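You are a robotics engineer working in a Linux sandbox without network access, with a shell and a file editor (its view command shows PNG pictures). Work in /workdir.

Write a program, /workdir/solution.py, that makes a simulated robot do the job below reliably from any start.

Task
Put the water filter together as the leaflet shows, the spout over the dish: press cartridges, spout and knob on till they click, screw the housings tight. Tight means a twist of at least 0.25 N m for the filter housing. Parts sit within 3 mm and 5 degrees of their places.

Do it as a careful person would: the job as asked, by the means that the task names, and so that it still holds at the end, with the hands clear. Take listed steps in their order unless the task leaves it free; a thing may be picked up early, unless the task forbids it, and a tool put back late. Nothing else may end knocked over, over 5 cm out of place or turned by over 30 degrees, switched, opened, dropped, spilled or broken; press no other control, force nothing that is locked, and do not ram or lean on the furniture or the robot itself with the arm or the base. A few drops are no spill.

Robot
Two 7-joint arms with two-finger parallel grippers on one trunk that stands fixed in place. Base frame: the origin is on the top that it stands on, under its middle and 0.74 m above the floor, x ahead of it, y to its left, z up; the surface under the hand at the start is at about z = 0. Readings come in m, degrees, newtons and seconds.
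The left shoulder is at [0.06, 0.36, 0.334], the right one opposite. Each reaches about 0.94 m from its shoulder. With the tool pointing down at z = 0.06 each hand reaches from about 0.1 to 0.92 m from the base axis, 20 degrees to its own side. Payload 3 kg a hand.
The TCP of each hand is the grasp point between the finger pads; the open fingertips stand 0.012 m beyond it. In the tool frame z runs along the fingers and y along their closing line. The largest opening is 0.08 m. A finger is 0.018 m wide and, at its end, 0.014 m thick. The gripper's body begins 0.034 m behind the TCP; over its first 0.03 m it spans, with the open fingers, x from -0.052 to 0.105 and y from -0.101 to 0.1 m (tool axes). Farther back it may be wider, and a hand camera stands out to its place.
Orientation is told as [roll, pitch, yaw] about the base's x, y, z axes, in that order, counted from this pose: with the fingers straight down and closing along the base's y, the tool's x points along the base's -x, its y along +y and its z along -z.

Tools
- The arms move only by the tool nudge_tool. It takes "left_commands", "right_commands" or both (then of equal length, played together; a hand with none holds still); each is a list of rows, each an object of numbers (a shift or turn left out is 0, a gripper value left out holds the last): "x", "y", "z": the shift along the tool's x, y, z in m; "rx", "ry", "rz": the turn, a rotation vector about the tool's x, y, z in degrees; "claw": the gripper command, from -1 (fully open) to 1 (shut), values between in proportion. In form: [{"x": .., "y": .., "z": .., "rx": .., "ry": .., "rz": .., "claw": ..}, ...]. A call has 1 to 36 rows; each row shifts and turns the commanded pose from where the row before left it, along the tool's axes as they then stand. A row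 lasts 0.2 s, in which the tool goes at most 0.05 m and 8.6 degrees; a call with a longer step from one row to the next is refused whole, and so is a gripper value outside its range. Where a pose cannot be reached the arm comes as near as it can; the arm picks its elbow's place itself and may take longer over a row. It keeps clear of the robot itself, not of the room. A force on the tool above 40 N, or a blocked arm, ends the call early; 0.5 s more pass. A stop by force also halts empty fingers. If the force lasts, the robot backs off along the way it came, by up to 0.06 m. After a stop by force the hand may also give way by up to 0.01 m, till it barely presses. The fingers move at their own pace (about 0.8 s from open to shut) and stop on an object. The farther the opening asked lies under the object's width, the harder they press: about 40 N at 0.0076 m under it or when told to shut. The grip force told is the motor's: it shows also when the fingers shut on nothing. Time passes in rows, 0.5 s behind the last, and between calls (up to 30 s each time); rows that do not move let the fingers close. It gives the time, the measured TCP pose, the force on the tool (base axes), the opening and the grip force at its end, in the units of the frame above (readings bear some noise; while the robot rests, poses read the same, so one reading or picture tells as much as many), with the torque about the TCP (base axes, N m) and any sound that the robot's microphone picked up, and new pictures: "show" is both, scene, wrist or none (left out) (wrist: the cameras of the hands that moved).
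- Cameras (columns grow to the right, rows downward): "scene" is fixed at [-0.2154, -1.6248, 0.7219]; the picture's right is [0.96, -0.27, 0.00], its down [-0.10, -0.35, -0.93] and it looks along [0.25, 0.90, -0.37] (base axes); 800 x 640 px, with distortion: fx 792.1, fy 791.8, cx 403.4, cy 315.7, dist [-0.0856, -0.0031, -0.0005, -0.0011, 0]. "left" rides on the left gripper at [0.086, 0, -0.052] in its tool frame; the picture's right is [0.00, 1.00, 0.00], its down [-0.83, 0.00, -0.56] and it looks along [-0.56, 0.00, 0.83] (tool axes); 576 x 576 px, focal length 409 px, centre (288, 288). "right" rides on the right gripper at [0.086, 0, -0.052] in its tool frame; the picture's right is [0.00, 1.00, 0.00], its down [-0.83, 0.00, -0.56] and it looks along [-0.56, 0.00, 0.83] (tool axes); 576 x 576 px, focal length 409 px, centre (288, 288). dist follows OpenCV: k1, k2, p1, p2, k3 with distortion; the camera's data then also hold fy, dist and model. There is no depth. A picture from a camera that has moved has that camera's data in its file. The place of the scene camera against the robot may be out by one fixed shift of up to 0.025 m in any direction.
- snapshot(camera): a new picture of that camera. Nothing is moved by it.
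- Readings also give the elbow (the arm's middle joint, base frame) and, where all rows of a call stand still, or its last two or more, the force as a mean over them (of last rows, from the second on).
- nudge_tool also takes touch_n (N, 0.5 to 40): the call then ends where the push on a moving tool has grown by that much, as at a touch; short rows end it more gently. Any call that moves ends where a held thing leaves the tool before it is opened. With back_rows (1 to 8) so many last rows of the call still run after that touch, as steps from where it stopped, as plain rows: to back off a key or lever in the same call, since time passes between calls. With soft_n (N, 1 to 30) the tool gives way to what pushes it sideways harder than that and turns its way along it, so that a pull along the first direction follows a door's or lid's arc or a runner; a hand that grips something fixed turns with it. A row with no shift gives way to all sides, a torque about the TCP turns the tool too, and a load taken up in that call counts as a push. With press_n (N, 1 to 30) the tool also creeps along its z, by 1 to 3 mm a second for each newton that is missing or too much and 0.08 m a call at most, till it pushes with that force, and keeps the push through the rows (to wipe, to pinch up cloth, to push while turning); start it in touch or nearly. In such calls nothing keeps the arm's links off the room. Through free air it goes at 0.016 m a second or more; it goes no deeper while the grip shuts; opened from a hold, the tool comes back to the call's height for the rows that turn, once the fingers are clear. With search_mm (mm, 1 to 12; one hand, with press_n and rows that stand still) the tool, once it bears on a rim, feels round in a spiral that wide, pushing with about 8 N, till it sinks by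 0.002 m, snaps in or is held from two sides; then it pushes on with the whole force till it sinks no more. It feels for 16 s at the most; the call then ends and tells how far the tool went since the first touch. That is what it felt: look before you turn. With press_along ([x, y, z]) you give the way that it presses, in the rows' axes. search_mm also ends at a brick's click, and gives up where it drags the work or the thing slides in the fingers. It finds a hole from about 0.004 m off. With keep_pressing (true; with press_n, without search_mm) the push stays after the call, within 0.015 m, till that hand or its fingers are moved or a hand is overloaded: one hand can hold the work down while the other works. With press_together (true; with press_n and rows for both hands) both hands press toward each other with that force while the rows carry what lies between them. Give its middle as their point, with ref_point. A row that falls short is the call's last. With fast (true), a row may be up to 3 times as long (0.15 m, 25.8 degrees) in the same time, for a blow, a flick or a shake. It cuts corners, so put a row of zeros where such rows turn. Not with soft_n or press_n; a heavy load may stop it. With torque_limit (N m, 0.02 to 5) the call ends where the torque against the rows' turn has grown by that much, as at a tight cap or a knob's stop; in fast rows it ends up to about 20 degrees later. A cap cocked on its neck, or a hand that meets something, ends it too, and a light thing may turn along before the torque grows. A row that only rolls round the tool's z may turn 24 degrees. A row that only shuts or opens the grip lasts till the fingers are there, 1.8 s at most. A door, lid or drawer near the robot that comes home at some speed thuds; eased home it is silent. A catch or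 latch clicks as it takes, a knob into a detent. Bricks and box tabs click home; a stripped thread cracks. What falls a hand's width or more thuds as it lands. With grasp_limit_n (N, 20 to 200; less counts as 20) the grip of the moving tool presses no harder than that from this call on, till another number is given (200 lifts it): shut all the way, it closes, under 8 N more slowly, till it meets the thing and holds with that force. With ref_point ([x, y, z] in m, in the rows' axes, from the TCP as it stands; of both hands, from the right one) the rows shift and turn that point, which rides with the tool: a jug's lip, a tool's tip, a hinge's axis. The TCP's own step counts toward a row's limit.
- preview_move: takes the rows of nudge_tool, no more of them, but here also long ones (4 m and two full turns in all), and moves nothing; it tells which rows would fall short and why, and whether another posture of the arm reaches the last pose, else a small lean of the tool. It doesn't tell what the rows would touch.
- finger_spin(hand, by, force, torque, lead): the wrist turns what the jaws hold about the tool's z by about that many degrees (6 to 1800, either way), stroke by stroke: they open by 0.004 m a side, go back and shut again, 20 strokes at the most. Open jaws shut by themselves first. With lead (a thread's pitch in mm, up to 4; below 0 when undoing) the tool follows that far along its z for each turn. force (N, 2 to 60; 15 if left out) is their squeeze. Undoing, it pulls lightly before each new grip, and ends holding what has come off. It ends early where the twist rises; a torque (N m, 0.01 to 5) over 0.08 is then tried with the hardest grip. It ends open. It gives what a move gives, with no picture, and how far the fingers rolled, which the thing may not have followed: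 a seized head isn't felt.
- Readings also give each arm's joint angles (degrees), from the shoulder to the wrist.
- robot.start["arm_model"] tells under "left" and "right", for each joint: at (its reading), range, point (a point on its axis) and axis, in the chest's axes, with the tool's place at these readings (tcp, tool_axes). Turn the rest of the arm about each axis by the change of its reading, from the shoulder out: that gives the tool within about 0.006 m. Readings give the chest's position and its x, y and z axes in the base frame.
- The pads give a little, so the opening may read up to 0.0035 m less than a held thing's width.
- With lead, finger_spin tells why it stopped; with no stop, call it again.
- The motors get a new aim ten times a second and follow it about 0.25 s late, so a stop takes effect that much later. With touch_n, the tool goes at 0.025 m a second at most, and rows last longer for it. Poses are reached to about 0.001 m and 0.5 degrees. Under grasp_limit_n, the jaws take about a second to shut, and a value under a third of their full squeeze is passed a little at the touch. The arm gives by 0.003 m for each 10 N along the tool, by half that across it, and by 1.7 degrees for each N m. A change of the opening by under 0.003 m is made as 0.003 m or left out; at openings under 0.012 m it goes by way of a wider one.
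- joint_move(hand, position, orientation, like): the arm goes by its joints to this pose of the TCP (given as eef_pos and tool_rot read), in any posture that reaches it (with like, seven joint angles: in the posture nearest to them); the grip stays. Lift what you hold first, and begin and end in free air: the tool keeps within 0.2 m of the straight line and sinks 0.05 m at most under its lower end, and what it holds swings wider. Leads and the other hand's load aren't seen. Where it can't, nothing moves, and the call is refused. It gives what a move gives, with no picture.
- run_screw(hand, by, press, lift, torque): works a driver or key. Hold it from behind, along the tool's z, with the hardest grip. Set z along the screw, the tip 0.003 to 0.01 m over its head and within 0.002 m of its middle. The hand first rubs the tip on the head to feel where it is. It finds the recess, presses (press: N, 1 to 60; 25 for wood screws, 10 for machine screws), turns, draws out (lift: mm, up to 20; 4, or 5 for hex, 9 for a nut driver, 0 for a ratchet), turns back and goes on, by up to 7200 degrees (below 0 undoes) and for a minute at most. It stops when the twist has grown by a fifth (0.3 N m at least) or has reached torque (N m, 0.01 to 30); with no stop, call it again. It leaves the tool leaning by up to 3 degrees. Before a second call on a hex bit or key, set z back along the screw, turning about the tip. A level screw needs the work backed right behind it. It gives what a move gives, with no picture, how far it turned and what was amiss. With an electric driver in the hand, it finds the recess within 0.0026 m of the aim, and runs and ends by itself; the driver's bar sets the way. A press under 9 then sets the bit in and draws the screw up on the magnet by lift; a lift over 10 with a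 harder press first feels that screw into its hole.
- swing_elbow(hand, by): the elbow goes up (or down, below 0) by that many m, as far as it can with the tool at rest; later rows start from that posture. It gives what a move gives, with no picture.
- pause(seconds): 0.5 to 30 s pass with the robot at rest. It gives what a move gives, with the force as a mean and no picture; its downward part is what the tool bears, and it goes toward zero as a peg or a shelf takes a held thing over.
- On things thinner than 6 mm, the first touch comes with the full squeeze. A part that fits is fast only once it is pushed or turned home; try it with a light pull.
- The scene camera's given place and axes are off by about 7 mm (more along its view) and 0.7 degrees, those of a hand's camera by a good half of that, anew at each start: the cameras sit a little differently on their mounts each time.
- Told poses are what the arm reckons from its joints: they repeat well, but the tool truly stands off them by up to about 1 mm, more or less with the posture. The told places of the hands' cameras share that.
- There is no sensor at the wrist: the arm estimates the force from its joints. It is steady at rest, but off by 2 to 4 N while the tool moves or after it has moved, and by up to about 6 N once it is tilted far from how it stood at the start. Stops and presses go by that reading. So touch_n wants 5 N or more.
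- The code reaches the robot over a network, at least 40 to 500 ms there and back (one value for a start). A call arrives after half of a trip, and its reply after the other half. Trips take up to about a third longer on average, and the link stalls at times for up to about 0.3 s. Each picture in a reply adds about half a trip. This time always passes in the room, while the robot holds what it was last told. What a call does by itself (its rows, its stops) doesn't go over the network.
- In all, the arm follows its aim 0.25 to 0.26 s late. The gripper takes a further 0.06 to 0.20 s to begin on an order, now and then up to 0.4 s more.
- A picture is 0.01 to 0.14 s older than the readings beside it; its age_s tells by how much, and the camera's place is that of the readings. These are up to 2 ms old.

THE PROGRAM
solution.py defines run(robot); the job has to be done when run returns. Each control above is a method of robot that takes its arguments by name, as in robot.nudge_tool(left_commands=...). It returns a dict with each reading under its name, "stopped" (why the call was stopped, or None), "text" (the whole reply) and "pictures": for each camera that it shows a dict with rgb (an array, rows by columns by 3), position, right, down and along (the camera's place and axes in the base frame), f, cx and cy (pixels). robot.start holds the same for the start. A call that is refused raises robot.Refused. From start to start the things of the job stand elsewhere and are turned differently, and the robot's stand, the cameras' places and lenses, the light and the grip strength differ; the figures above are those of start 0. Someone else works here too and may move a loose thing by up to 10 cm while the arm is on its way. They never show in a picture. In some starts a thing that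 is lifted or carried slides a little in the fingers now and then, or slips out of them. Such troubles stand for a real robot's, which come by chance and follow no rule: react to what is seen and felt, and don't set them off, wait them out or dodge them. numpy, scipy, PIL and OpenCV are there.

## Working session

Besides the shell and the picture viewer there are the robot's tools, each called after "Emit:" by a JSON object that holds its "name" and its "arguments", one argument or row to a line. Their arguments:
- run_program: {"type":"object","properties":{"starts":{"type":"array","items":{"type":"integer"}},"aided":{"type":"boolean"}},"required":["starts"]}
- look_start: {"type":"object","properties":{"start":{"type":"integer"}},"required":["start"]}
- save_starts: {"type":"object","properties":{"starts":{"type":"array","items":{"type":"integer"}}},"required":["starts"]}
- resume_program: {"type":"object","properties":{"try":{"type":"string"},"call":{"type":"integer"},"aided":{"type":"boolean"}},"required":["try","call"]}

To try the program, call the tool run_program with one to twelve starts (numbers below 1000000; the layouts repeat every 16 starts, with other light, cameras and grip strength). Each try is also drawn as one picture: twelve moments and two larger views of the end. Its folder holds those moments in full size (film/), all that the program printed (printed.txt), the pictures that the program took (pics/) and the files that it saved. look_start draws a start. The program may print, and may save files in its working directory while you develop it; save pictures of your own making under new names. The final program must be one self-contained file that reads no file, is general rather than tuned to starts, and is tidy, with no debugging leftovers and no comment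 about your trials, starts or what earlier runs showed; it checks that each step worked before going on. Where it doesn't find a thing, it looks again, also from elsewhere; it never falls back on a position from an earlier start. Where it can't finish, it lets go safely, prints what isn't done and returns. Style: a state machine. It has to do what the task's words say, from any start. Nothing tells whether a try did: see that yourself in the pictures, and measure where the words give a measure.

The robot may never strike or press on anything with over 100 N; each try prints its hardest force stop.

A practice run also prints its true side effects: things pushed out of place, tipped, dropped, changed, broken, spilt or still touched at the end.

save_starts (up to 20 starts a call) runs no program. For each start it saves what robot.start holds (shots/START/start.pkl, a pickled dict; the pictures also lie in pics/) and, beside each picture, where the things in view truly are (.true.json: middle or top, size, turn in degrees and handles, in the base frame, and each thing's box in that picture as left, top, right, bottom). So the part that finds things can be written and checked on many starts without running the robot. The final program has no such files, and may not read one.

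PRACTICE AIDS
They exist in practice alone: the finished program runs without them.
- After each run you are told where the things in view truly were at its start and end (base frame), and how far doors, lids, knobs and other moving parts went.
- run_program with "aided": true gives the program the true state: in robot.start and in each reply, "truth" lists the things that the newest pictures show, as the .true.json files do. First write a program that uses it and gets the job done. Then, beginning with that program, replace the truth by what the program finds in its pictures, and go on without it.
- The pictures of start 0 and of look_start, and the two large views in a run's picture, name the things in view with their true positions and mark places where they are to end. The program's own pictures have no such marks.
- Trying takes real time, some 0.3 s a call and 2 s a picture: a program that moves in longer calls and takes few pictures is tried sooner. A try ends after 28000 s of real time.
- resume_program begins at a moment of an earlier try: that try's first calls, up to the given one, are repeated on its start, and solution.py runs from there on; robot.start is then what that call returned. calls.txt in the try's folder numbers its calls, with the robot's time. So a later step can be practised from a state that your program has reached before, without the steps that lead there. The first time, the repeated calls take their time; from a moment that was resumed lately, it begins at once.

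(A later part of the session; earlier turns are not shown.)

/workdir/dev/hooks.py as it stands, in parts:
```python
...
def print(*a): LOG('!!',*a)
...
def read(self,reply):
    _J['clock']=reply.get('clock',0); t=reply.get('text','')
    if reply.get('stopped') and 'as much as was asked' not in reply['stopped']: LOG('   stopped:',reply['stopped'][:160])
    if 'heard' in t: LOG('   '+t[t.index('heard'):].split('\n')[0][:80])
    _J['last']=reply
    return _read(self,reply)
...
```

View /workdir/v/a.png

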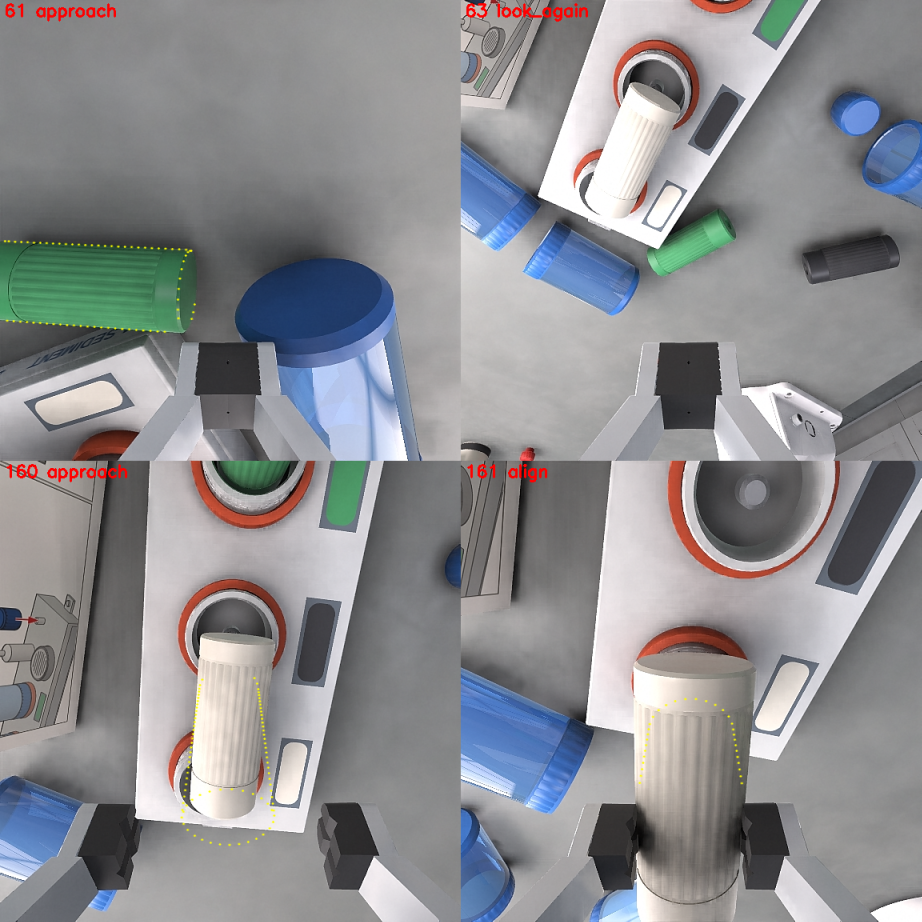

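```bash
cd /workdir
python3 - <<'E'
import glob,re,collections
rows=[]
for f in sorted(glob.glob('runs/0[34]*/log.txt')):
    for b in re.split(r'\n(?=PLAN|NO PLAN|END)',open(f).read()):
        if '-> seat' not in b.split('\n')[0]: continue
        ms=list(re.finditer(r'v(\d+) fit (?!base)(\w+) d.*sup ([\d.]+) truth-fit \(([^)]*)\)',b))
        if not ms: continue
        first=[m for m in ms if m[1]==ms[0][1]]; s=max(float(m[3]) for m in first)
        if s<0.45: rows.append((f.split('/')[1],first[0][1],first[0][2],s,first[-1][4],'SETBACK' if '!! Setb' in b else ''))
for r in rows: print(*r)
E
cat src/50_finding.py; cat dev/ep.sh; sed -n 1,60p dev/drops.py
```

```text
032_start61 104 knob 0.44 1.0 -0.9 -0.1 
042_start155 45 green 0.44 -0.4 -0.2 0.5 
042_start158 161 white 0.24 -0.4 -2.2 -12.6 SETBACK
# ---------------------------------------------------------------------------
# Finding things.
# ---------------------------------------------------------------------------
BARE_TABLE, BARE_DECK, KNOWN = range(3)


def brightness(view, hidden):
    """How much brighter each pixel is than the table round it, as a logarithm."""
    grey = view.channel(GREY)
    table = np.where(hidden, np.median(grey[~hidden]) if not hidden.all() else 128, grey)
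    small = cv2.resize(np.clip(table, 0, 255).astype(np.uint8), None, fx=0.125, fy=0.125, interpolation=cv2.INTER_AREA)
    window = 2 * int(np.clip(0.012 * view.focal / origin(view.pose)[2], 8, 30)) + 1
    around = cv2.medianBlur(np.pad(small, window, "reflect"), window)[window:-window, window:-window]
    return np.log((grey + 8) / (cv2.resize(around.astype(np.float32), grey.shape[::-1]) + 8))


def cue_map(view, cue, ground):
    """How much each pixel looks like a thing of the given look, from 0 to 1."""
    red, green, blue = np.moveaxis(view.balanced / (view.channel(GREY)[..., None] + 10), -1, 0)
    tint = np.maximum(np.maximum(red, green), blue) - np.minimum(np.minimum(red, green), blue)
    if cue == "red":
        return ramp(red - np.maximum(green, blue), 0.3, 0.6)
    if cue == "green":
        return ramp(green - np.maximum(red, blue), 0.12, 0.3)
    if cue == "blue":
        return ramp(blue - red, 0.25, 0.45) * ramp(blue - green, 0.05, 0.15)
    if cue == "wood":
        return ramp(green - blue, 0.12, 0.25) * ramp(red - green, 0.6, 0.45) * ramp(red - green, 0, 0.1)
    plain = ramp(tint, 0.4, 0.25)
    if cue == "white":
        bright = ramp(brightness(view, ground != BARE_TABLE), 0.15, 0.35)
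        return np.where(ground == BARE_DECK, ramp(red - blue, 0.02, 0.05), bright) * plain
    if cue == "black":
        return ramp(brightness(view, ground != BARE_TABLE), -0.2, -0.5) * plain
    return view.channel(RIPPLE) / 100 * plain


def ground_map(view, solids, base):
    """What each pixel would show with nothing there but the known solids."""
    ground = np.where(view.paint(solids, 3), KNOWN, BARE_TABLE).astype(np.uint8)
    if base is not None:
        marks = [mark.placed(base) for mark in DECK_MARKS] + [solid for solid in solids if solid.high[2] > DECK + 0.001]
        ground[view.paint([DECK_TOP.placed(base)]) > view.paint(marks, 3)] = BARE_DECK
    ground[view.finger_mask > 0] = KNOWN
    return ground


class Search:
    """Looks for a shape in the pixels that the known solids leave bare."""

    def __init__(self, shape, views, solids, base=None, cell=0.003):
        self.shape, self.views, self.cell = shape, views, cell
        self.grounds = [ground_map(view, solids, base) for view in views]
        self.cues = [cue_map(view, shape.cue, ground).astype(np.float32) for view, ground in zip(views, self.grounds)]
        self.border, self.layers = int(0.36 / cell), {}

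    def layer(self, region, height):
        """A map of the level plane at that height: how well the views agree that the shape's look is there."""
        if (region, height) not in self.layers:
            left, right, near, far = region
            size = math.ceil((far - near) / self.cell), math.ceil((right - left) / self.cell)
            plane = np.array([[0, self.cell, left], [self.cell, 0, near], [0, 0, height], [0, 0, 1]])
            total = 0
            for view, cue, ground in zip(self.views, self.cues, self.grounds):
                lens = np.array([[view.focal, 0, view.centre[0]], [0, view.focal, view.centre[1]], [0, 0, 1]])
                warp = lens @ invert(view.pose)[:3] @ plane
                bare = ground <= (BARE_DECK if height > DECK else BARE_TABLE)
                pair = cv2.warpPerspective(np.dstack([cue * bare, bare]), warp, size,
                                           flags=cv2.INTER_LINEAR | cv2.WARP_INVERSE_MAP)
                rows, columns = np.indices(pair.shape[:2])
                depth = warp[2, 0] * columns + warp[2, 1] * rows + warp[2, 2]
                total = total + pair * (depth > 0.03)[..., None]
            self.layers[region, height] = np.pad(total[..., 0] / (total[..., 1] + 0.1), self.border)
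        return self.layers[region, height]

    def peaks(self, region, bed, lie, headings, count):
        inside, outside = self.shape.probes(lie)
        weights = np.repeat(np.float32([1 / len(inside), -1 / len(outside)]), [len(inside), len(outside)])
        points = carry(bed, np.vstack([inside, outside]))
        layers = [self.layer(region, round(z / 0.008) * 0.008) for z in points[:, 2]]
        best = np.full(np.array(layers[0].shape) - 2 * self.border, -1, np.float32)
        best_heading = np.zeros_like(best)
        for heading in headings:
            score = np.zeros_like(best)
            cells = np.round(carry(turn(2, heading), points)[:, :2] / self.cell).astype(int) + self.border
            for layer, (i, j), weight in zip(layers, cells, weights):
                score += weight * layer[i:i + best.shape[0], j:j + best.shape[1]]
            best_heading[score > best] = heading
            best = np.maximum(best, score)
        for _ in range(count):
            i, j = np.unravel_index(best.argmax(), best.shape)
            place = shift(region[0] + i * self.cell, region[2] + j * self.cell)
            yield float(best[i, j]), place @ turn(2, best_heading[i, j]) @ bed @ lie
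            cv2.circle(best, (int(j), int(i)), int(0.025 / self.cell), -1, -1)

    def guesses(self, region, beds, count):
        """The likeliest poses in the region (x from, to, y from, to), so many for each way to lie on each bed."""
        found = [peak for bed in beds for lie in self.shape.lies for peak in self.peaks(region, bed, *lie, count)]
        return [pose for score, pose in sorted(found, key=lambda peak: -peak[0]) if score > 0.25]

    def likeness(self, pose, solids):
        """From 0 to 2: how far the outline runs along edges and parts the shape's look from bare ground."""
        score = total = 0
        for view, cue, ground in zip(self.views, self.cues, self.grounds):
            _, pixels, normals, creased = visible_outline(view, self.shape, pose, solids)
            scale = view.focal / length(origin(pose) - origin(view.pose))
            edges = find_edges(view, self.shape, pose, solids, max(2.0, 1.5 * self.shape.tolerance * scale))
            parted = sample(cue, pixels - 0.0024 * scale * normals) - sample(cue, pixels + 0.006 * scale * normals)
            bare = ~creased & (sample(ground, pixels) <= BARE_DECK)
            score += (edges.borne(self.shape.tolerance * scale) + parted)[bare].sum()
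            total += bare.sum()
        return score / (total + len(self.shape.outline(np.array([0.2, 0.2, 0.3]))[0]) / 2)


def calibrate(views, base, solids):
    """Fits the base's pose and the cameras' errors to the base's edges. Returns the pose and the share borne out."""
    cameras = list({view.camera: None for view in views})
    rough = not all(camera.calibrated for camera in cameras)
    freedom = np.array([0.1, 0.1, 1e-5, 1e-5, 1e-5, 0.3] + ([0.005] * 3 + [0.01] * 3) * len(cameras))
    motion, start = np.zeros(len(freedom)), base
    for k, camera in enumerate(cameras, 1):
        motion[6 * k:6 * k + 6] = [*origin(camera.error), *turn_between(np.eye(4), camera.error)]
    for reach in (40, 40, 12, 5, 3, 2, 2) if rough else (10, 6, 4, 3, 2, 2):
        matrix = np.diag(1 / freedom ** 2)
        pull, borne, total = -matrix @ motion, 0, 0
        blockers = solids + [solid.placed(base) for solid in BASE.solids]
        for view in views:
            slip = best_slip(view, BASE, base, reach) if reach > 10 else np.zeros(2)
            edges = find_edges(view, BASE, base, blockers, 4 if reach > 10 else reach, slip)
            if len(edges.points) < (110 if reach > 10 else 40):
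                continue
            k = cameras.index(view.camera) + 1
            rows = np.zeros((len(edges.points), len(motion)))
            rows[:, :6], rows[:, 6 * k:6 * k + 6] = edges.rows(base), -edges.rows(view.pose)
            weights = edges.weights(reach) / (4 if reach <= 10 else 100)
            matrix += rows.T @ (rows * weights[:, None])
            pull += rows.T @ (edges.offsets * weights)
            borne, total = borne + edges.borne().sum(), total + len(edges.points)
        motion += np.linalg.solve(matrix, pull)
        base = start @ small_motion(motion[:6])
        for k, camera in enumerate(cameras, 1):
            camera.error = small_motion(motion[6 * k:6 * k + 6])
    for camera in cameras:
        camera.calibrated = True
    return base, borne / max(total, 100)
cd /workdir; (OMP_NUM_THREADS=1 python3 dev/ep.py 0/2 "$1" > /tmp/ep0.txt 2>&1 & OMP_NUM_THREADS=1 python3 dev/ep.py 1/2 "$1" > /tmp/ep1.txt 2>&1; wait)
cat /tmp/ep0.txt /tmp/ep1.txt | sort > /tmp/ep.txt; grep -v "^ok\|^unseen" /tmp/ep.txt | cut -c1-150; cut -d' ' -f1 /tmp/ep.txt | uniq -c
# all look-again episodes of the recorded runs: (run, part index, view numbers)
import sys; sys.path.insert(0,'/workdir/dev')
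from rv import *
def episodes(pattern):
    out=[]
    for d in sorted(glob.glob('/workdir/runs/'+pattern)):
        r=d.split('/')[-1]; cur=None
        for f in sorted(glob.glob(d+'/view*.pkl')):
            n=int(f[-7:-4]); D=pickle.load(open(f,'rb'))
            if D['state']=='look_again':
                miss=[i for i,p in enumerate(D['things']) if p is None]
                if cur and cur[2][-1]==n-1 and len(cur[2])<(3 if r<'037' else 4): cur[2].append(n)
                else: cur=[r,miss,[n]]; out.append(cur)
    return out
if __name__=='__main__':
    E=episodes('03[0-9]*'); pickle.dump(E,open('/workdir/dev/episodes.pkl','wb'))
    import collections; W=World()
    print(len(E),collections.Counter(tuple(W.things[i].shape.name for i in e[1]) for e in E))
```

```bash
cd /workdir; ls; wc -l src/*.py; cat src/55_world.py
```

```text
__pycache__
dev
keep
log.txt
pics
runs
shots
solution.py
src
start0
v
    12 src/00_head.py
    96 src/10_geometry.py
    89 src/20_kinematics.py
    96 src/30_solids.py
   212 src/40_vision.py
   214 src/45_shapes.py
   145 src/50_finding.py
   398 src/55_world.py
   151 src/60_arm.py
   148 src/62_routes.py
    88 src/64_grips.py
   478 src/66_planning.py
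   434 src/70_job.py
  2561 total
# ---------------------------------------------------------------------------
# What is known of the table.
# ---------------------------------------------------------------------------
# How far a fit may shift (m) and turn (rad) a thing.
NEARLY_FIXED = (0.001, 0.001, 0.001, 0.001, 0.001, 0.003)
ON_ITS_SUPPORT = (0.01, 0.01, 1e-5, 1e-4, 1e-4, 0.3)
ANY_WAY = (0.01, 0.01, 0.008, 0.2, 0.2, 0.3)
IN_HAND = (0.004, 0.002, 0.004, 0.02, 0.1, 0.02)
ON_A_SEAT = (0.003, 0.003, 0.006, 0.03, 0.03, 0.1)
# The planes that a part may lie on where it is on the base, or leans against it.
BEDS = [shift(z=height) @ turn(axis, slope) for height in (0.015, DECK, 0.045)
        for axis, slope in [(0, 0), *itertools.product((0, 1), (-30, -15, 15, 30))]]
# The likeness from which a part counts as found, and from which the search ends.
LIKELY, SURE = 0.55, 1.45


@dataclass(eq=False)
class Seat:
    """A part's place on the base.

    The part is lowered from hover above the height where it is let go, and has
    passed every rim that it could stick on once it is less than entered above it.
    """
    step: int
    shape: Shape
    place: tuple
    hover: float
    entered: float
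    let_go: float = 0.0


def seats(cartridges):
    """The seats in the leaflet's order, given the cartridge for each neck."""
    return ([Seat(1, RING, (*neck, DECK), 0.03, 0.002, 0.0195) for neck in NECKS]
            + [Seat(2, shape, (*neck, DECK), 0.04, 0.0145) for shape, neck in zip(cartridges, NECKS)]
            + [Seat(3, HOUSING, (*neck, 0.038), 0.095, 0.0115) for neck in NECKS]
            + [Seat(4, DISH, (*RECESS, 0.022), 0.045, 0.004), Seat(5, SPOUT, (*SPOUT_POST, DECK), 0.04, 0.012),
               Seat(6, KNOB, (*KNOB_POST, DECK), 0.035, 0.008)])


def upright(pose):
    return pose[2, 2] > 0.8


def respun(pose):
    """A round part's pose, turned about its axis so that its -x points up as far as it can."""
    return pose if abs(pose[2, 2]) > 0.95 else pose @ spin(2, math.atan2(-pose[2, 1], -pose[2, 0]))


def laid_flat(shape, pose):
    """The nearest pose in which a part rests on the bare table."""
    lies = [lie for lie, _ in shape.lies]
    if shape is not SPOUT:
        pose, lies = respun(pose), lies + [shape.flipped]
    lie = max(lies, key=lambda lie: lie[2, :3] @ pose[2, :3])
    change = pose @ invert(lie)
    flat = spin(2, math.atan2(change[1, 0] - change[0, 1], change[0, 0] + change[1, 1])) @ lie
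    return moved(flat, (carry(pose, shape.middle[None]) - carry(flat, shape.middle[None]))[0] * [1, 1, 0])


def other_hooks(pose):
    """The poses that a spout with its stem in the same place may have as well."""
    flat = not differ(pose, laid_flat(SPOUT, pose), 0.002, 2) and not upright(pose)
    return list(pose @ turn(2, np.array([180]) if flat else np.arange(15, 360, 15)))


class Thing:
    """Its pose is None while it isn't known where it is; seat is set once it is fitted."""

    def __init__(self, shape):
        self.shape, self.seat, self.set_aside = shape, None, 0
        self.put(None)

    def put(self, pose):
        self.pose = pose
        self.solids = [] if pose is None else [solid.placed(pose) for solid in self.shape.solids]

    @property
    def middle(self):
        return carry(self.pose, self.shape.middle[None])[0]


def colours_at(view, points):
    return np.stack([sample(view.balanced[..., i], view.project(points)) for i in range(3)], -1)


def surface(view, shape, pose, solids, heights):
    """The colours on the flank of a round part at these heights, or None where they aren't in view."""
    eye = carry(invert(pose), origin(view.pose)[None])[0]
    z, angle = grid(heights, math.atan2(eye[1], eye[0]) + np.radians(np.arange(-45, 46, 1.5)))
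    points = carry(pose, np.stack([shape.radius * np.cos(angle), shape.radius * np.sin(angle), z], -1))
    if np.hypot(*eye[:2]) < 0.55 * length(eye - shape.middle) or not view.shows(points, solids).all():
        return None
    return np.log(colours_at(view, points) + 10).reshape(len(heights), -1, 3).mean(0)


def band_evidence(view, shape, pose, solids):
    """Above zero where the wide band, which marks the open end, is at the foot."""
    zone = np.arange(0.011, 0.015 if shape is HOUSING else 0.0175, 0.001)
    strips = [surface(view, shape, pose, solids, heights)
              for heights in (zone, zone + 0.012, shape.height - zone, shape.height - zone - 0.012)]
    if any(strip is None for strip in strips):
        return 0.0
    if shape is HOUSING:
        foot, head = ((a - b).mean(0) @ shape.mix for a, b in (strips[:2], strips[2:]))
        return float(np.clip((foot - head) / 0.1, -1, 1))
    ribs = [strip.mean(1) - cv2.GaussianBlur(strip.mean(1), (1, 0), 0, sigmaY=4).ravel() for strip in strips]
    foot, head = (((a - b) ** 2).mean() for a, b in (ribs[:2], ribs[2:]))
    return float((foot - head) / (foot + head + 2e-5))


def face_evidence(view, shape, pose, solids):
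    """Above zero where the end in view is as it should be: slots in a dish's head, a hole in the others' foot."""
    eye = carry(invert(pose), origin(view.pose)[None])[0]
    head = eye[2] > 0
    x, y, z = grid(np.linspace(-0.8, 0.8, 17), np.linspace(-0.8, 0.8, 17), [shape.height * head])
    x, y, z = (column[np.hypot(x, y) < 0.81] for column in (x, y, z))
    points, out = carry(pose, np.stack([x * shape.radius, y * shape.radius, z], -1)), np.hypot(x, y)
    if unit(eye - z[0] * UP)[2] * (1 if head else -1) < 0.5 or not view.shows(points, solids).all():
        return 0.0
    colours = np.log(colours_at(view, points) + 10)
    if shape is HOUSING:
        smooth = np.stack([x ** 0, x, y, x * x, x * y, y * y], -1)
        uneven = np.abs(colours - smooth @ np.linalg.lstsq(smooth, colours, rcond=None)[0])
        marked = (np.median(uneven.mean(1)) - 0.025) / 0.015
    elif shape is DISH:
        marked = colours[out < 0.66].mean(1).std() / 0.06 - 1
    else:
        marked = (colours[(out > 0.5) & (out < 0.7)].mean() - colours[out < 0.21].mean()) / 0.1 - 1
    return float(np.clip(marked, -1, 1)) * (1 if head == (shape is DISH) else -1)


def match_grille(view, pose, pixel=0.0005):
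    """How well the slots of a dish near this pose show in the picture, and their shift and turn in its frame."""
    if unit(carry(invert(pose), origin(view.pose)[None])[0] - DISH.height * UP)[2] < 0.35:
        return 0.0, None, None
    steps = pixel * np.arange(-76, 77)
    y, x, z = grid(steps, steps, [DISH.height])
    pixels = view.project(carry(pose, np.stack([x, y, z], -1)))
    face = np.log(sample(view.channel(GREY), pixels) + 10).reshape(len(steps), -1)
    face = cv2.GaussianBlur(face, (0, 0), 5) - face
    found = []
    for heading in range(0, 180, 4):
        pattern = np.zeros((83, 83), np.float32)
        cv2.fillPoly(pattern, [np.round(16 * (carry(turn(2, heading), slot)[:, :2] / pixel + 41)).astype(np.int32)
                               for slot in GRILLE.slots], 1, shift=4)
        pattern = cv2.GaussianBlur(pattern, (0, 0), 1) - cv2.GaussianBlur(pattern, (0, 0), 5)
        _, score, _, (column, row) = cv2.minMaxLoc(cv2.matchTemplate(face, pattern, cv2.TM_CCOEFF_NORMED))
        found.append((score, shift(steps[column + 41], steps[row + 41]), turn(2, heading)))
    return max(found, key=lambda entry: entry[0])


def slot_evidence(views, pose):
    """From 0 to 1: how plainly the slots of a dish show at this pose."""
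    score, offset, _ = max((match_grille(view, pose) for view in views if view.shows(origin(pose)[None], []).all()),
                           key=lambda match: match[0], default=(0, None, None))
    return ramp(score, 0.4, 0.6) if score > 0.4 and length(origin(offset)) < 0.004 else 0


def locate(shape, pose, views, solids, freedom, frame=None, search=0.006):
    """Like fit, but a dish is also fitted by its slots where they show."""
    found = [fit(shape, pose, views, solids, freedom, frame, search)]
    for view in views[:3] if shape is DISH else ():
        score, offset, heading = match_grille(view, pose)
        if score > 0.5:
            slotted, support = fit(GRILLE, pose @ offset @ heading, views, solids, freedom, frame, 0.0015)
            found.append((slotted @ invert(heading), support))
            break
    return max(found, key=lambda entry: entry[1] - 0.15 * (entry is found[0]))


class World:
    def __init__(self):
        self.base, self.leaflet, self.rest = Thing(BASE), Thing(LEAFLET), Thing(REST)
        self.parts = [Thing(shape) for shape in [RING] * 3 + [HOUSING] * 3 + [KNOB] + CARTRIDGES + [DISH, SPOUT]]
        self.things = [self.base, self.leaflet, self.rest] + self.parts
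        self.seats = seats(CARTRIDGES)

    def solids(self, *without):
        return TRUNK + [solid for thing in self.things if thing not in without for solid in thing.solids]

    def bounds(self):
        """The table, the wall behind it, and the work places to either side, whose things aren't looked at."""
        if self.base.pose is None:
            return [TABLE]
        x, y, _ = self.base.middle
        return [TABLE, box((x + 0.37, 2), (-2, 2), (0, 2)),
                box((-0.1, 1), (y + 0.68, 2), (0, 0.3)), box((-0.1, 1), (-2, y - 0.68), (0, 0.3))]

    def loose(self):
        return [part for part in self.parts if part.seat is None and part.pose is not None]

    def open_seats(self):
        return [seat for seat in self.seats if all(part.seat is not seat for part in self.parts)]

    def seats_for(self, part):
        """The open seats that take the part, the nearest first."""
        return sorted((seat for seat in self.open_seats() if seat.shape is part.shape),
                      key=lambda seat: length(origin(self.seat_pose(seat)) - part.middle))

    def seat_pose(self, seat):
        return self.base.pose @ shift(*seat.place)

    def stuck_on(self, part):
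        """The open seat that the part rests on without being fitted, or None. A ring must be round its neck."""
        if part.shape is RING and carry(part.pose, circle(0, 0, 0, RING.radius))[:, 2].max() > NECK_TOP - 0.0015:
            return None
        seat = self.seats_for(part)[0]
        off_centre = length((origin(self.seat_pose(seat)) - origin(part.pose))[:2])
        return seat if upright(part.pose) and off_centre < 0.006 else None

    def due(self):
        """The loose parts of the first step that isn't finished."""
        step = self.open_seats()[0].step
        return [part for part in self.loose() if self.seats_for(part)[0].step == step]

    def ghosts(self, part):
        """The solids of all parts that may be fitted before this one, at their seats."""
        last = self.seats_for(part)[0].step if part else self.seats[-1].step
        return [solid.placed(self.seat_pose(seat)) for seat in self.open_seats()
                if seat.step <= last and not (part and self.seats_for(part) == [seat]) for solid in seat.shape.solids]

    def fit(self, thing, pose, views, freedom=ON_ITS_SUPPORT, search=0.006):
        """Fits the thing to the nearest views that show it. Returns the pose and the share borne out."""
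        others = self.solids(thing)
        corners = carry(pose, np.vstack([solid.corners for solid in thing.shape.solids]))
        worth = [view.shows(corners, []).mean() / length(origin(view.pose) - corners.mean(0)) for view in views]
        best = [views[i] for i in np.argsort(worth)[::-1][:6] if worth[i] > 0]
        return locate(thing.shape, pose, best, others, freedom, search=search)

    def overlap(self, part, pose):
        """How deep the part would stand in other things."""
        return -clearance(self.solids(part) + [TABLE], carry_balls(pose, part.shape.balls)).min()

    def rested(self, part, pose):
        """The pose, leaning from this one, in which the part lies lowest on what is under it."""
        middle = carry(pose, part.shape.middle[None])[0]
        roll, pitch, height = grid(np.arange(-42, 43, 6), np.arange(-42, 43, 6), np.arange(0.004, 0.07, 0.002))
        poses = moved(turn(0, roll) @ turn(1, pitch) @ moved(pose, -middle), middle * [1, 1, 0] + height[:, None] * UP)
        depths = -clearance(self.solids(part) + [TABLE], carry_balls(poses, part.shape.balls), 0.0).min(-1)
        return poses[np.argmin(height + 5 * depths + 5e-5 * np.hypot(roll, pitch))]

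    def refit(self, thing, pose, views):
        """Fits the thing on its support or on the bare table; where it fits poorly, also from places round about."""
        found = [self.fit(thing, pose, views)]
        if thing in self.parts:
            flat = laid_flat(thing.shape, pose)
            if np.abs(flat - pose)[2, 2:].sum() > 0.001 and self.overlap(thing, flat) < 0.004:
                found.append(self.fit(thing, flat, views))
        starts = list(moved(pose, circle(0, 0, 0, 0.006, 6))) if found[0][1] < 0.6 else []
        if found[0][1] < 0.85 and abs(pose[2, 2]) < 0.3 and thing.shape in CARTRIDGES + [HOUSING, DISH]:
            starts += [pose @ shift(z=along) for along in (-0.018, -0.009, 0.009, 0.018)]
            if thing.shape not in CARTRIDGES:
                starts += [pose @ shift(z=along) @ thing.shape.flipped for along in (-0.008, 0, 0.008)]
        found += [self.fit(thing, start, views, search=0.004) for start in starts]
        best = max(found, key=lambda entry: entry[1] + 0.05 * (entry is found[0]))
        if thing.shape is DISH and abs(pose[2, 2]) < 0.3:
            swung = moved(turn(2, np.arange(-20, 21, 10)) @ moved(best[0], -origin(best[0])), origin(best[0]))
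            return max((self.fit(thing, start, views) for start in swung), key=lambda entry: entry[1])
        return self.rehook(thing, best, views, ON_ITS_SUPPORT) if thing.shape is SPOUT else best

    def rehook(self, spout, found, views, freedom):
        """Turns a fitted spout about its stem where more edges speak for its hook there, and fewer against it."""
        def evidence(pose, support):
            shown = sum(len(visible_outline(view, SPOUT, pose, self.solids(spout))[0]) for view in views)
            return (support - 0.25) * shown

        deepest = max(self.overlap(spout, found[0]), 0) + 0.004
        others = [self.fit(spout, start, views, freedom, 0.004) for start in other_hooks(found[0])
                  if self.overlap(spout, start) < deepest]
        best = max(others, key=lambda entry: evidence(*entry), default=found)
        return best if best[1] > found[1] + 0.03 and evidence(*best) > 1.1 * evidence(*found) else found

    def settle(self, thing, pose, views):
        """Fits the thing flat on its support; where it can't lie so, or hardly looks so, also raised and leaning."""
        flat, support = self.refit(thing, pose, views)
        room = thing not in self.parts or self.overlap(thing, flat) < 0.004
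        if room and (support > (0.8 if thing.shape is RING else 0.5) or thing not in self.parts):
            return flat, support
        starts = [moved(flat, rise * UP) for rise in (0, 0.006)]
        if thing.shape is RING:
            starts += [moved(turn(2, heading) @ RING.leaning(25), origin(pose)) for heading in range(0, 360, 45)]
            starts.append(moved(pose, (NECK_TOP - DECK) * UP))
        found = [self.fit(thing, start, views, ANY_WAY) for start in starts]
        for start in [pose, flat, *moved(pose, circle(0, 0, 0, 0.008, 6))]:
            found.append(self.fit(thing, self.rested(thing, start), views, ANY_WAY))
        free, _ = max(found, key=lambda entry: entry[1])
        found += [self.fit(thing, start, views, ANY_WAY) for start in (free, self.rested(thing, free))]
        free, better = max(found, key=lambda entry: entry[1] - 20 * max(self.overlap(thing, entry[0]) - 0.004, 0))
        sunk = max(0, -clearance([TABLE], carry_balls(free, thing.shape.balls)).min())
        return (moved(free, sunk * UP), better) if not room or better > support + 0.15 else (flat, support)

    def sits(self, part, views):
        """Whether the pictures show a fitted part on its seat."""
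        found = self.fit(part, part.pose, views, ON_A_SEAT)
        pose, support = self.rehook(part, found, views, ON_A_SEAT) if part.shape is SPOUT else found
        return support > 0.3 and not differ(pose, part.pose, 0.003, 4.5)

    def orient(self, part, views):
        """Turns the model of a round part end for end where the pictures show it so. Returns the evidence."""
        if part.shape in (RING, SPOUT):
            return 1.0
        tests = [band_evidence] * (part.shape.height > 0.05) + [face_evidence]
        others = self.solids(part)
        votes = [(test(view, part.shape, part.pose, others), length(origin(view.pose) - part.middle))
                 for view in views for test in tests]
        evidence = sum(vote * (0.4 / distance) ** 2 for vote, distance in votes)
        if evidence < -0.2:
            part.put(self.fit(part, part.pose @ part.shape.flipped, views)[0])
        return evidence

    def find_base(self, views):
        """Finds the base, and with it how the cameras sit."""
        for guess in Search(BASE, views, TRUNK, cell=0.005).guesses((0.15, 0.7, -0.45, 0.45), [UPRIGHT], 1):
            pose, support = calibrate(views, guess, TRUNK)
            self.base.put(pose if support > 0.3 else None)

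    def read_labels(self, views):
        """Gives each neck the cartridge that has its label's colour."""
        colours = []
        for x, y in LABELS:
            spots = grid(x + np.array([-0.004, 0.004]), y + np.linspace(-0.018, 0.018, 5), [DECK])
            points = carry(self.base.pose, np.stack(spots, -1))
            colours.append(np.median(np.vstack(
                [colours_at(view, points[view.shows(points, self.solids(self.base))]) for view in views]), 0))
        order = max(itertools.permutations(CARTRIDGES), key=lambda shapes: sum(
            colour @ shape.mix for colour, shape in zip(colours, shapes)))
        self.seats = seats(order)

    def search(self, views):
        """Looks for the things whose place isn't known."""
        for thing in (self.leaflet, self.rest):
            if thing.pose is None:
                self.look_for_fixture(thing, views)
        for part in self.parts:
            if part.pose is None and part.shape is not RING:
                self.look_on_seats(part, views)
            if part.pose is None:
                self.look_for(part, views)

    def round_base(self, near, far, side):
        x, y, _ = origin(self.base.pose)
        return x - near, x + far, y - side, y + side

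    def look_for_fixture(self, thing, views):
        guesses = Search(thing.shape, views, self.solids()).guesses(self.round_base(0.45, 0.36, 0.5), [UPRIGHT], 1)
        pose, support = self.refit(thing, guesses[0], views) if guesses else (None, 0)
        thing.put(pose if support > 0.35 else None)

    def look_on_seats(self, part, views):
        """Finds a part that has fallen onto a seat. A dish that lies flat in its recess is fitted by that."""
        free = [seat for seat in self.open_seats() if seat.shape is part.shape]
        leans = [UPRIGHT] + other_hooks(UPRIGHT) * (part.shape is SPOUT)
        if part.shape in CARTRIDGES:
            leans += [turn(2, heading) @ turn(1, lean) for lean, step in ((5, 60), (13, 30))
                      for heading in range(0, 360, step)]
        starts = [self.seat_pose(seat) @ shift(z=0.7 * seat.entered) @ lean for seat in free for lean in leans]
        found = [self.fit(part, start, views, ON_A_SEAT) for start in starts
                 if any(view.shows(carry(start, part.shape.balls[:, :3]), []).all() for view in views)]
        pose, support = max(found, key=lambda entry: entry[1], default=(None, 0))
        if support > (0.55 if part.shape in (SPOUT, HOUSING) else 0.68):
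            part.put(pose)
            if self.orient(part, views) > 0 and part.shape is DISH:
                part.seat = None if differ(pose, self.seat_pose(free[0]), 0.003, 4) else free[0]

    def look_for(self, part, views):
        """Looks on the table, then also on the base and leaning against it, till the part is found for sure."""
        shape, solids = part.shape, self.solids()
        hiding = [solid for solid in solids if shape is not SPOUT or solid.high[2] > 0.012]
        search = Search(shape, views, hiding, self.base.pose)

        def guesses(region, beds, count):
            return [pose for pose in search.guesses(region, beds, count) if self.overlap(part, pose) < 0.014]

        def merit(pose):
            leans, depth = differ(pose, laid_flat(shape, pose), 0.001, 1), max(self.overlap(part, pose) - 0.005, 0)
            slots = slot_evidence(views, pose) if shape is DISH else 0
            return search.likeness(pose, solids) + 0.7 * slots - 40 * depth - 0.05 * leans

        def candidates():
            for pose in guesses(self.round_base(0.45, 0.36, 0.6), [UPRIGHT], 4)[:5]:
                yield self.settle(part, pose, views)
            free = [self.fit(part, pose, views, ANY_WAY, 0.009)[0]
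                    for pose in guesses(self.round_base(0.15, 0.15, 0.28), BEDS, 1)[:8]]
            for pose in sorted(free, key=merit)[-1:]:
                yield self.fit(part, pose, views, ANY_WAY)
                yield self.settle(part, pose, views)

        found, best = None, LIKELY
        for pose, support in candidates():
            worth = merit(pose) if support > 0.28 else 0
            if worth > best:
                found, best = pose, worth
            if best > SURE:
                break
        part.put(found)
        if found is not None:
            self.orient(part, views)
```

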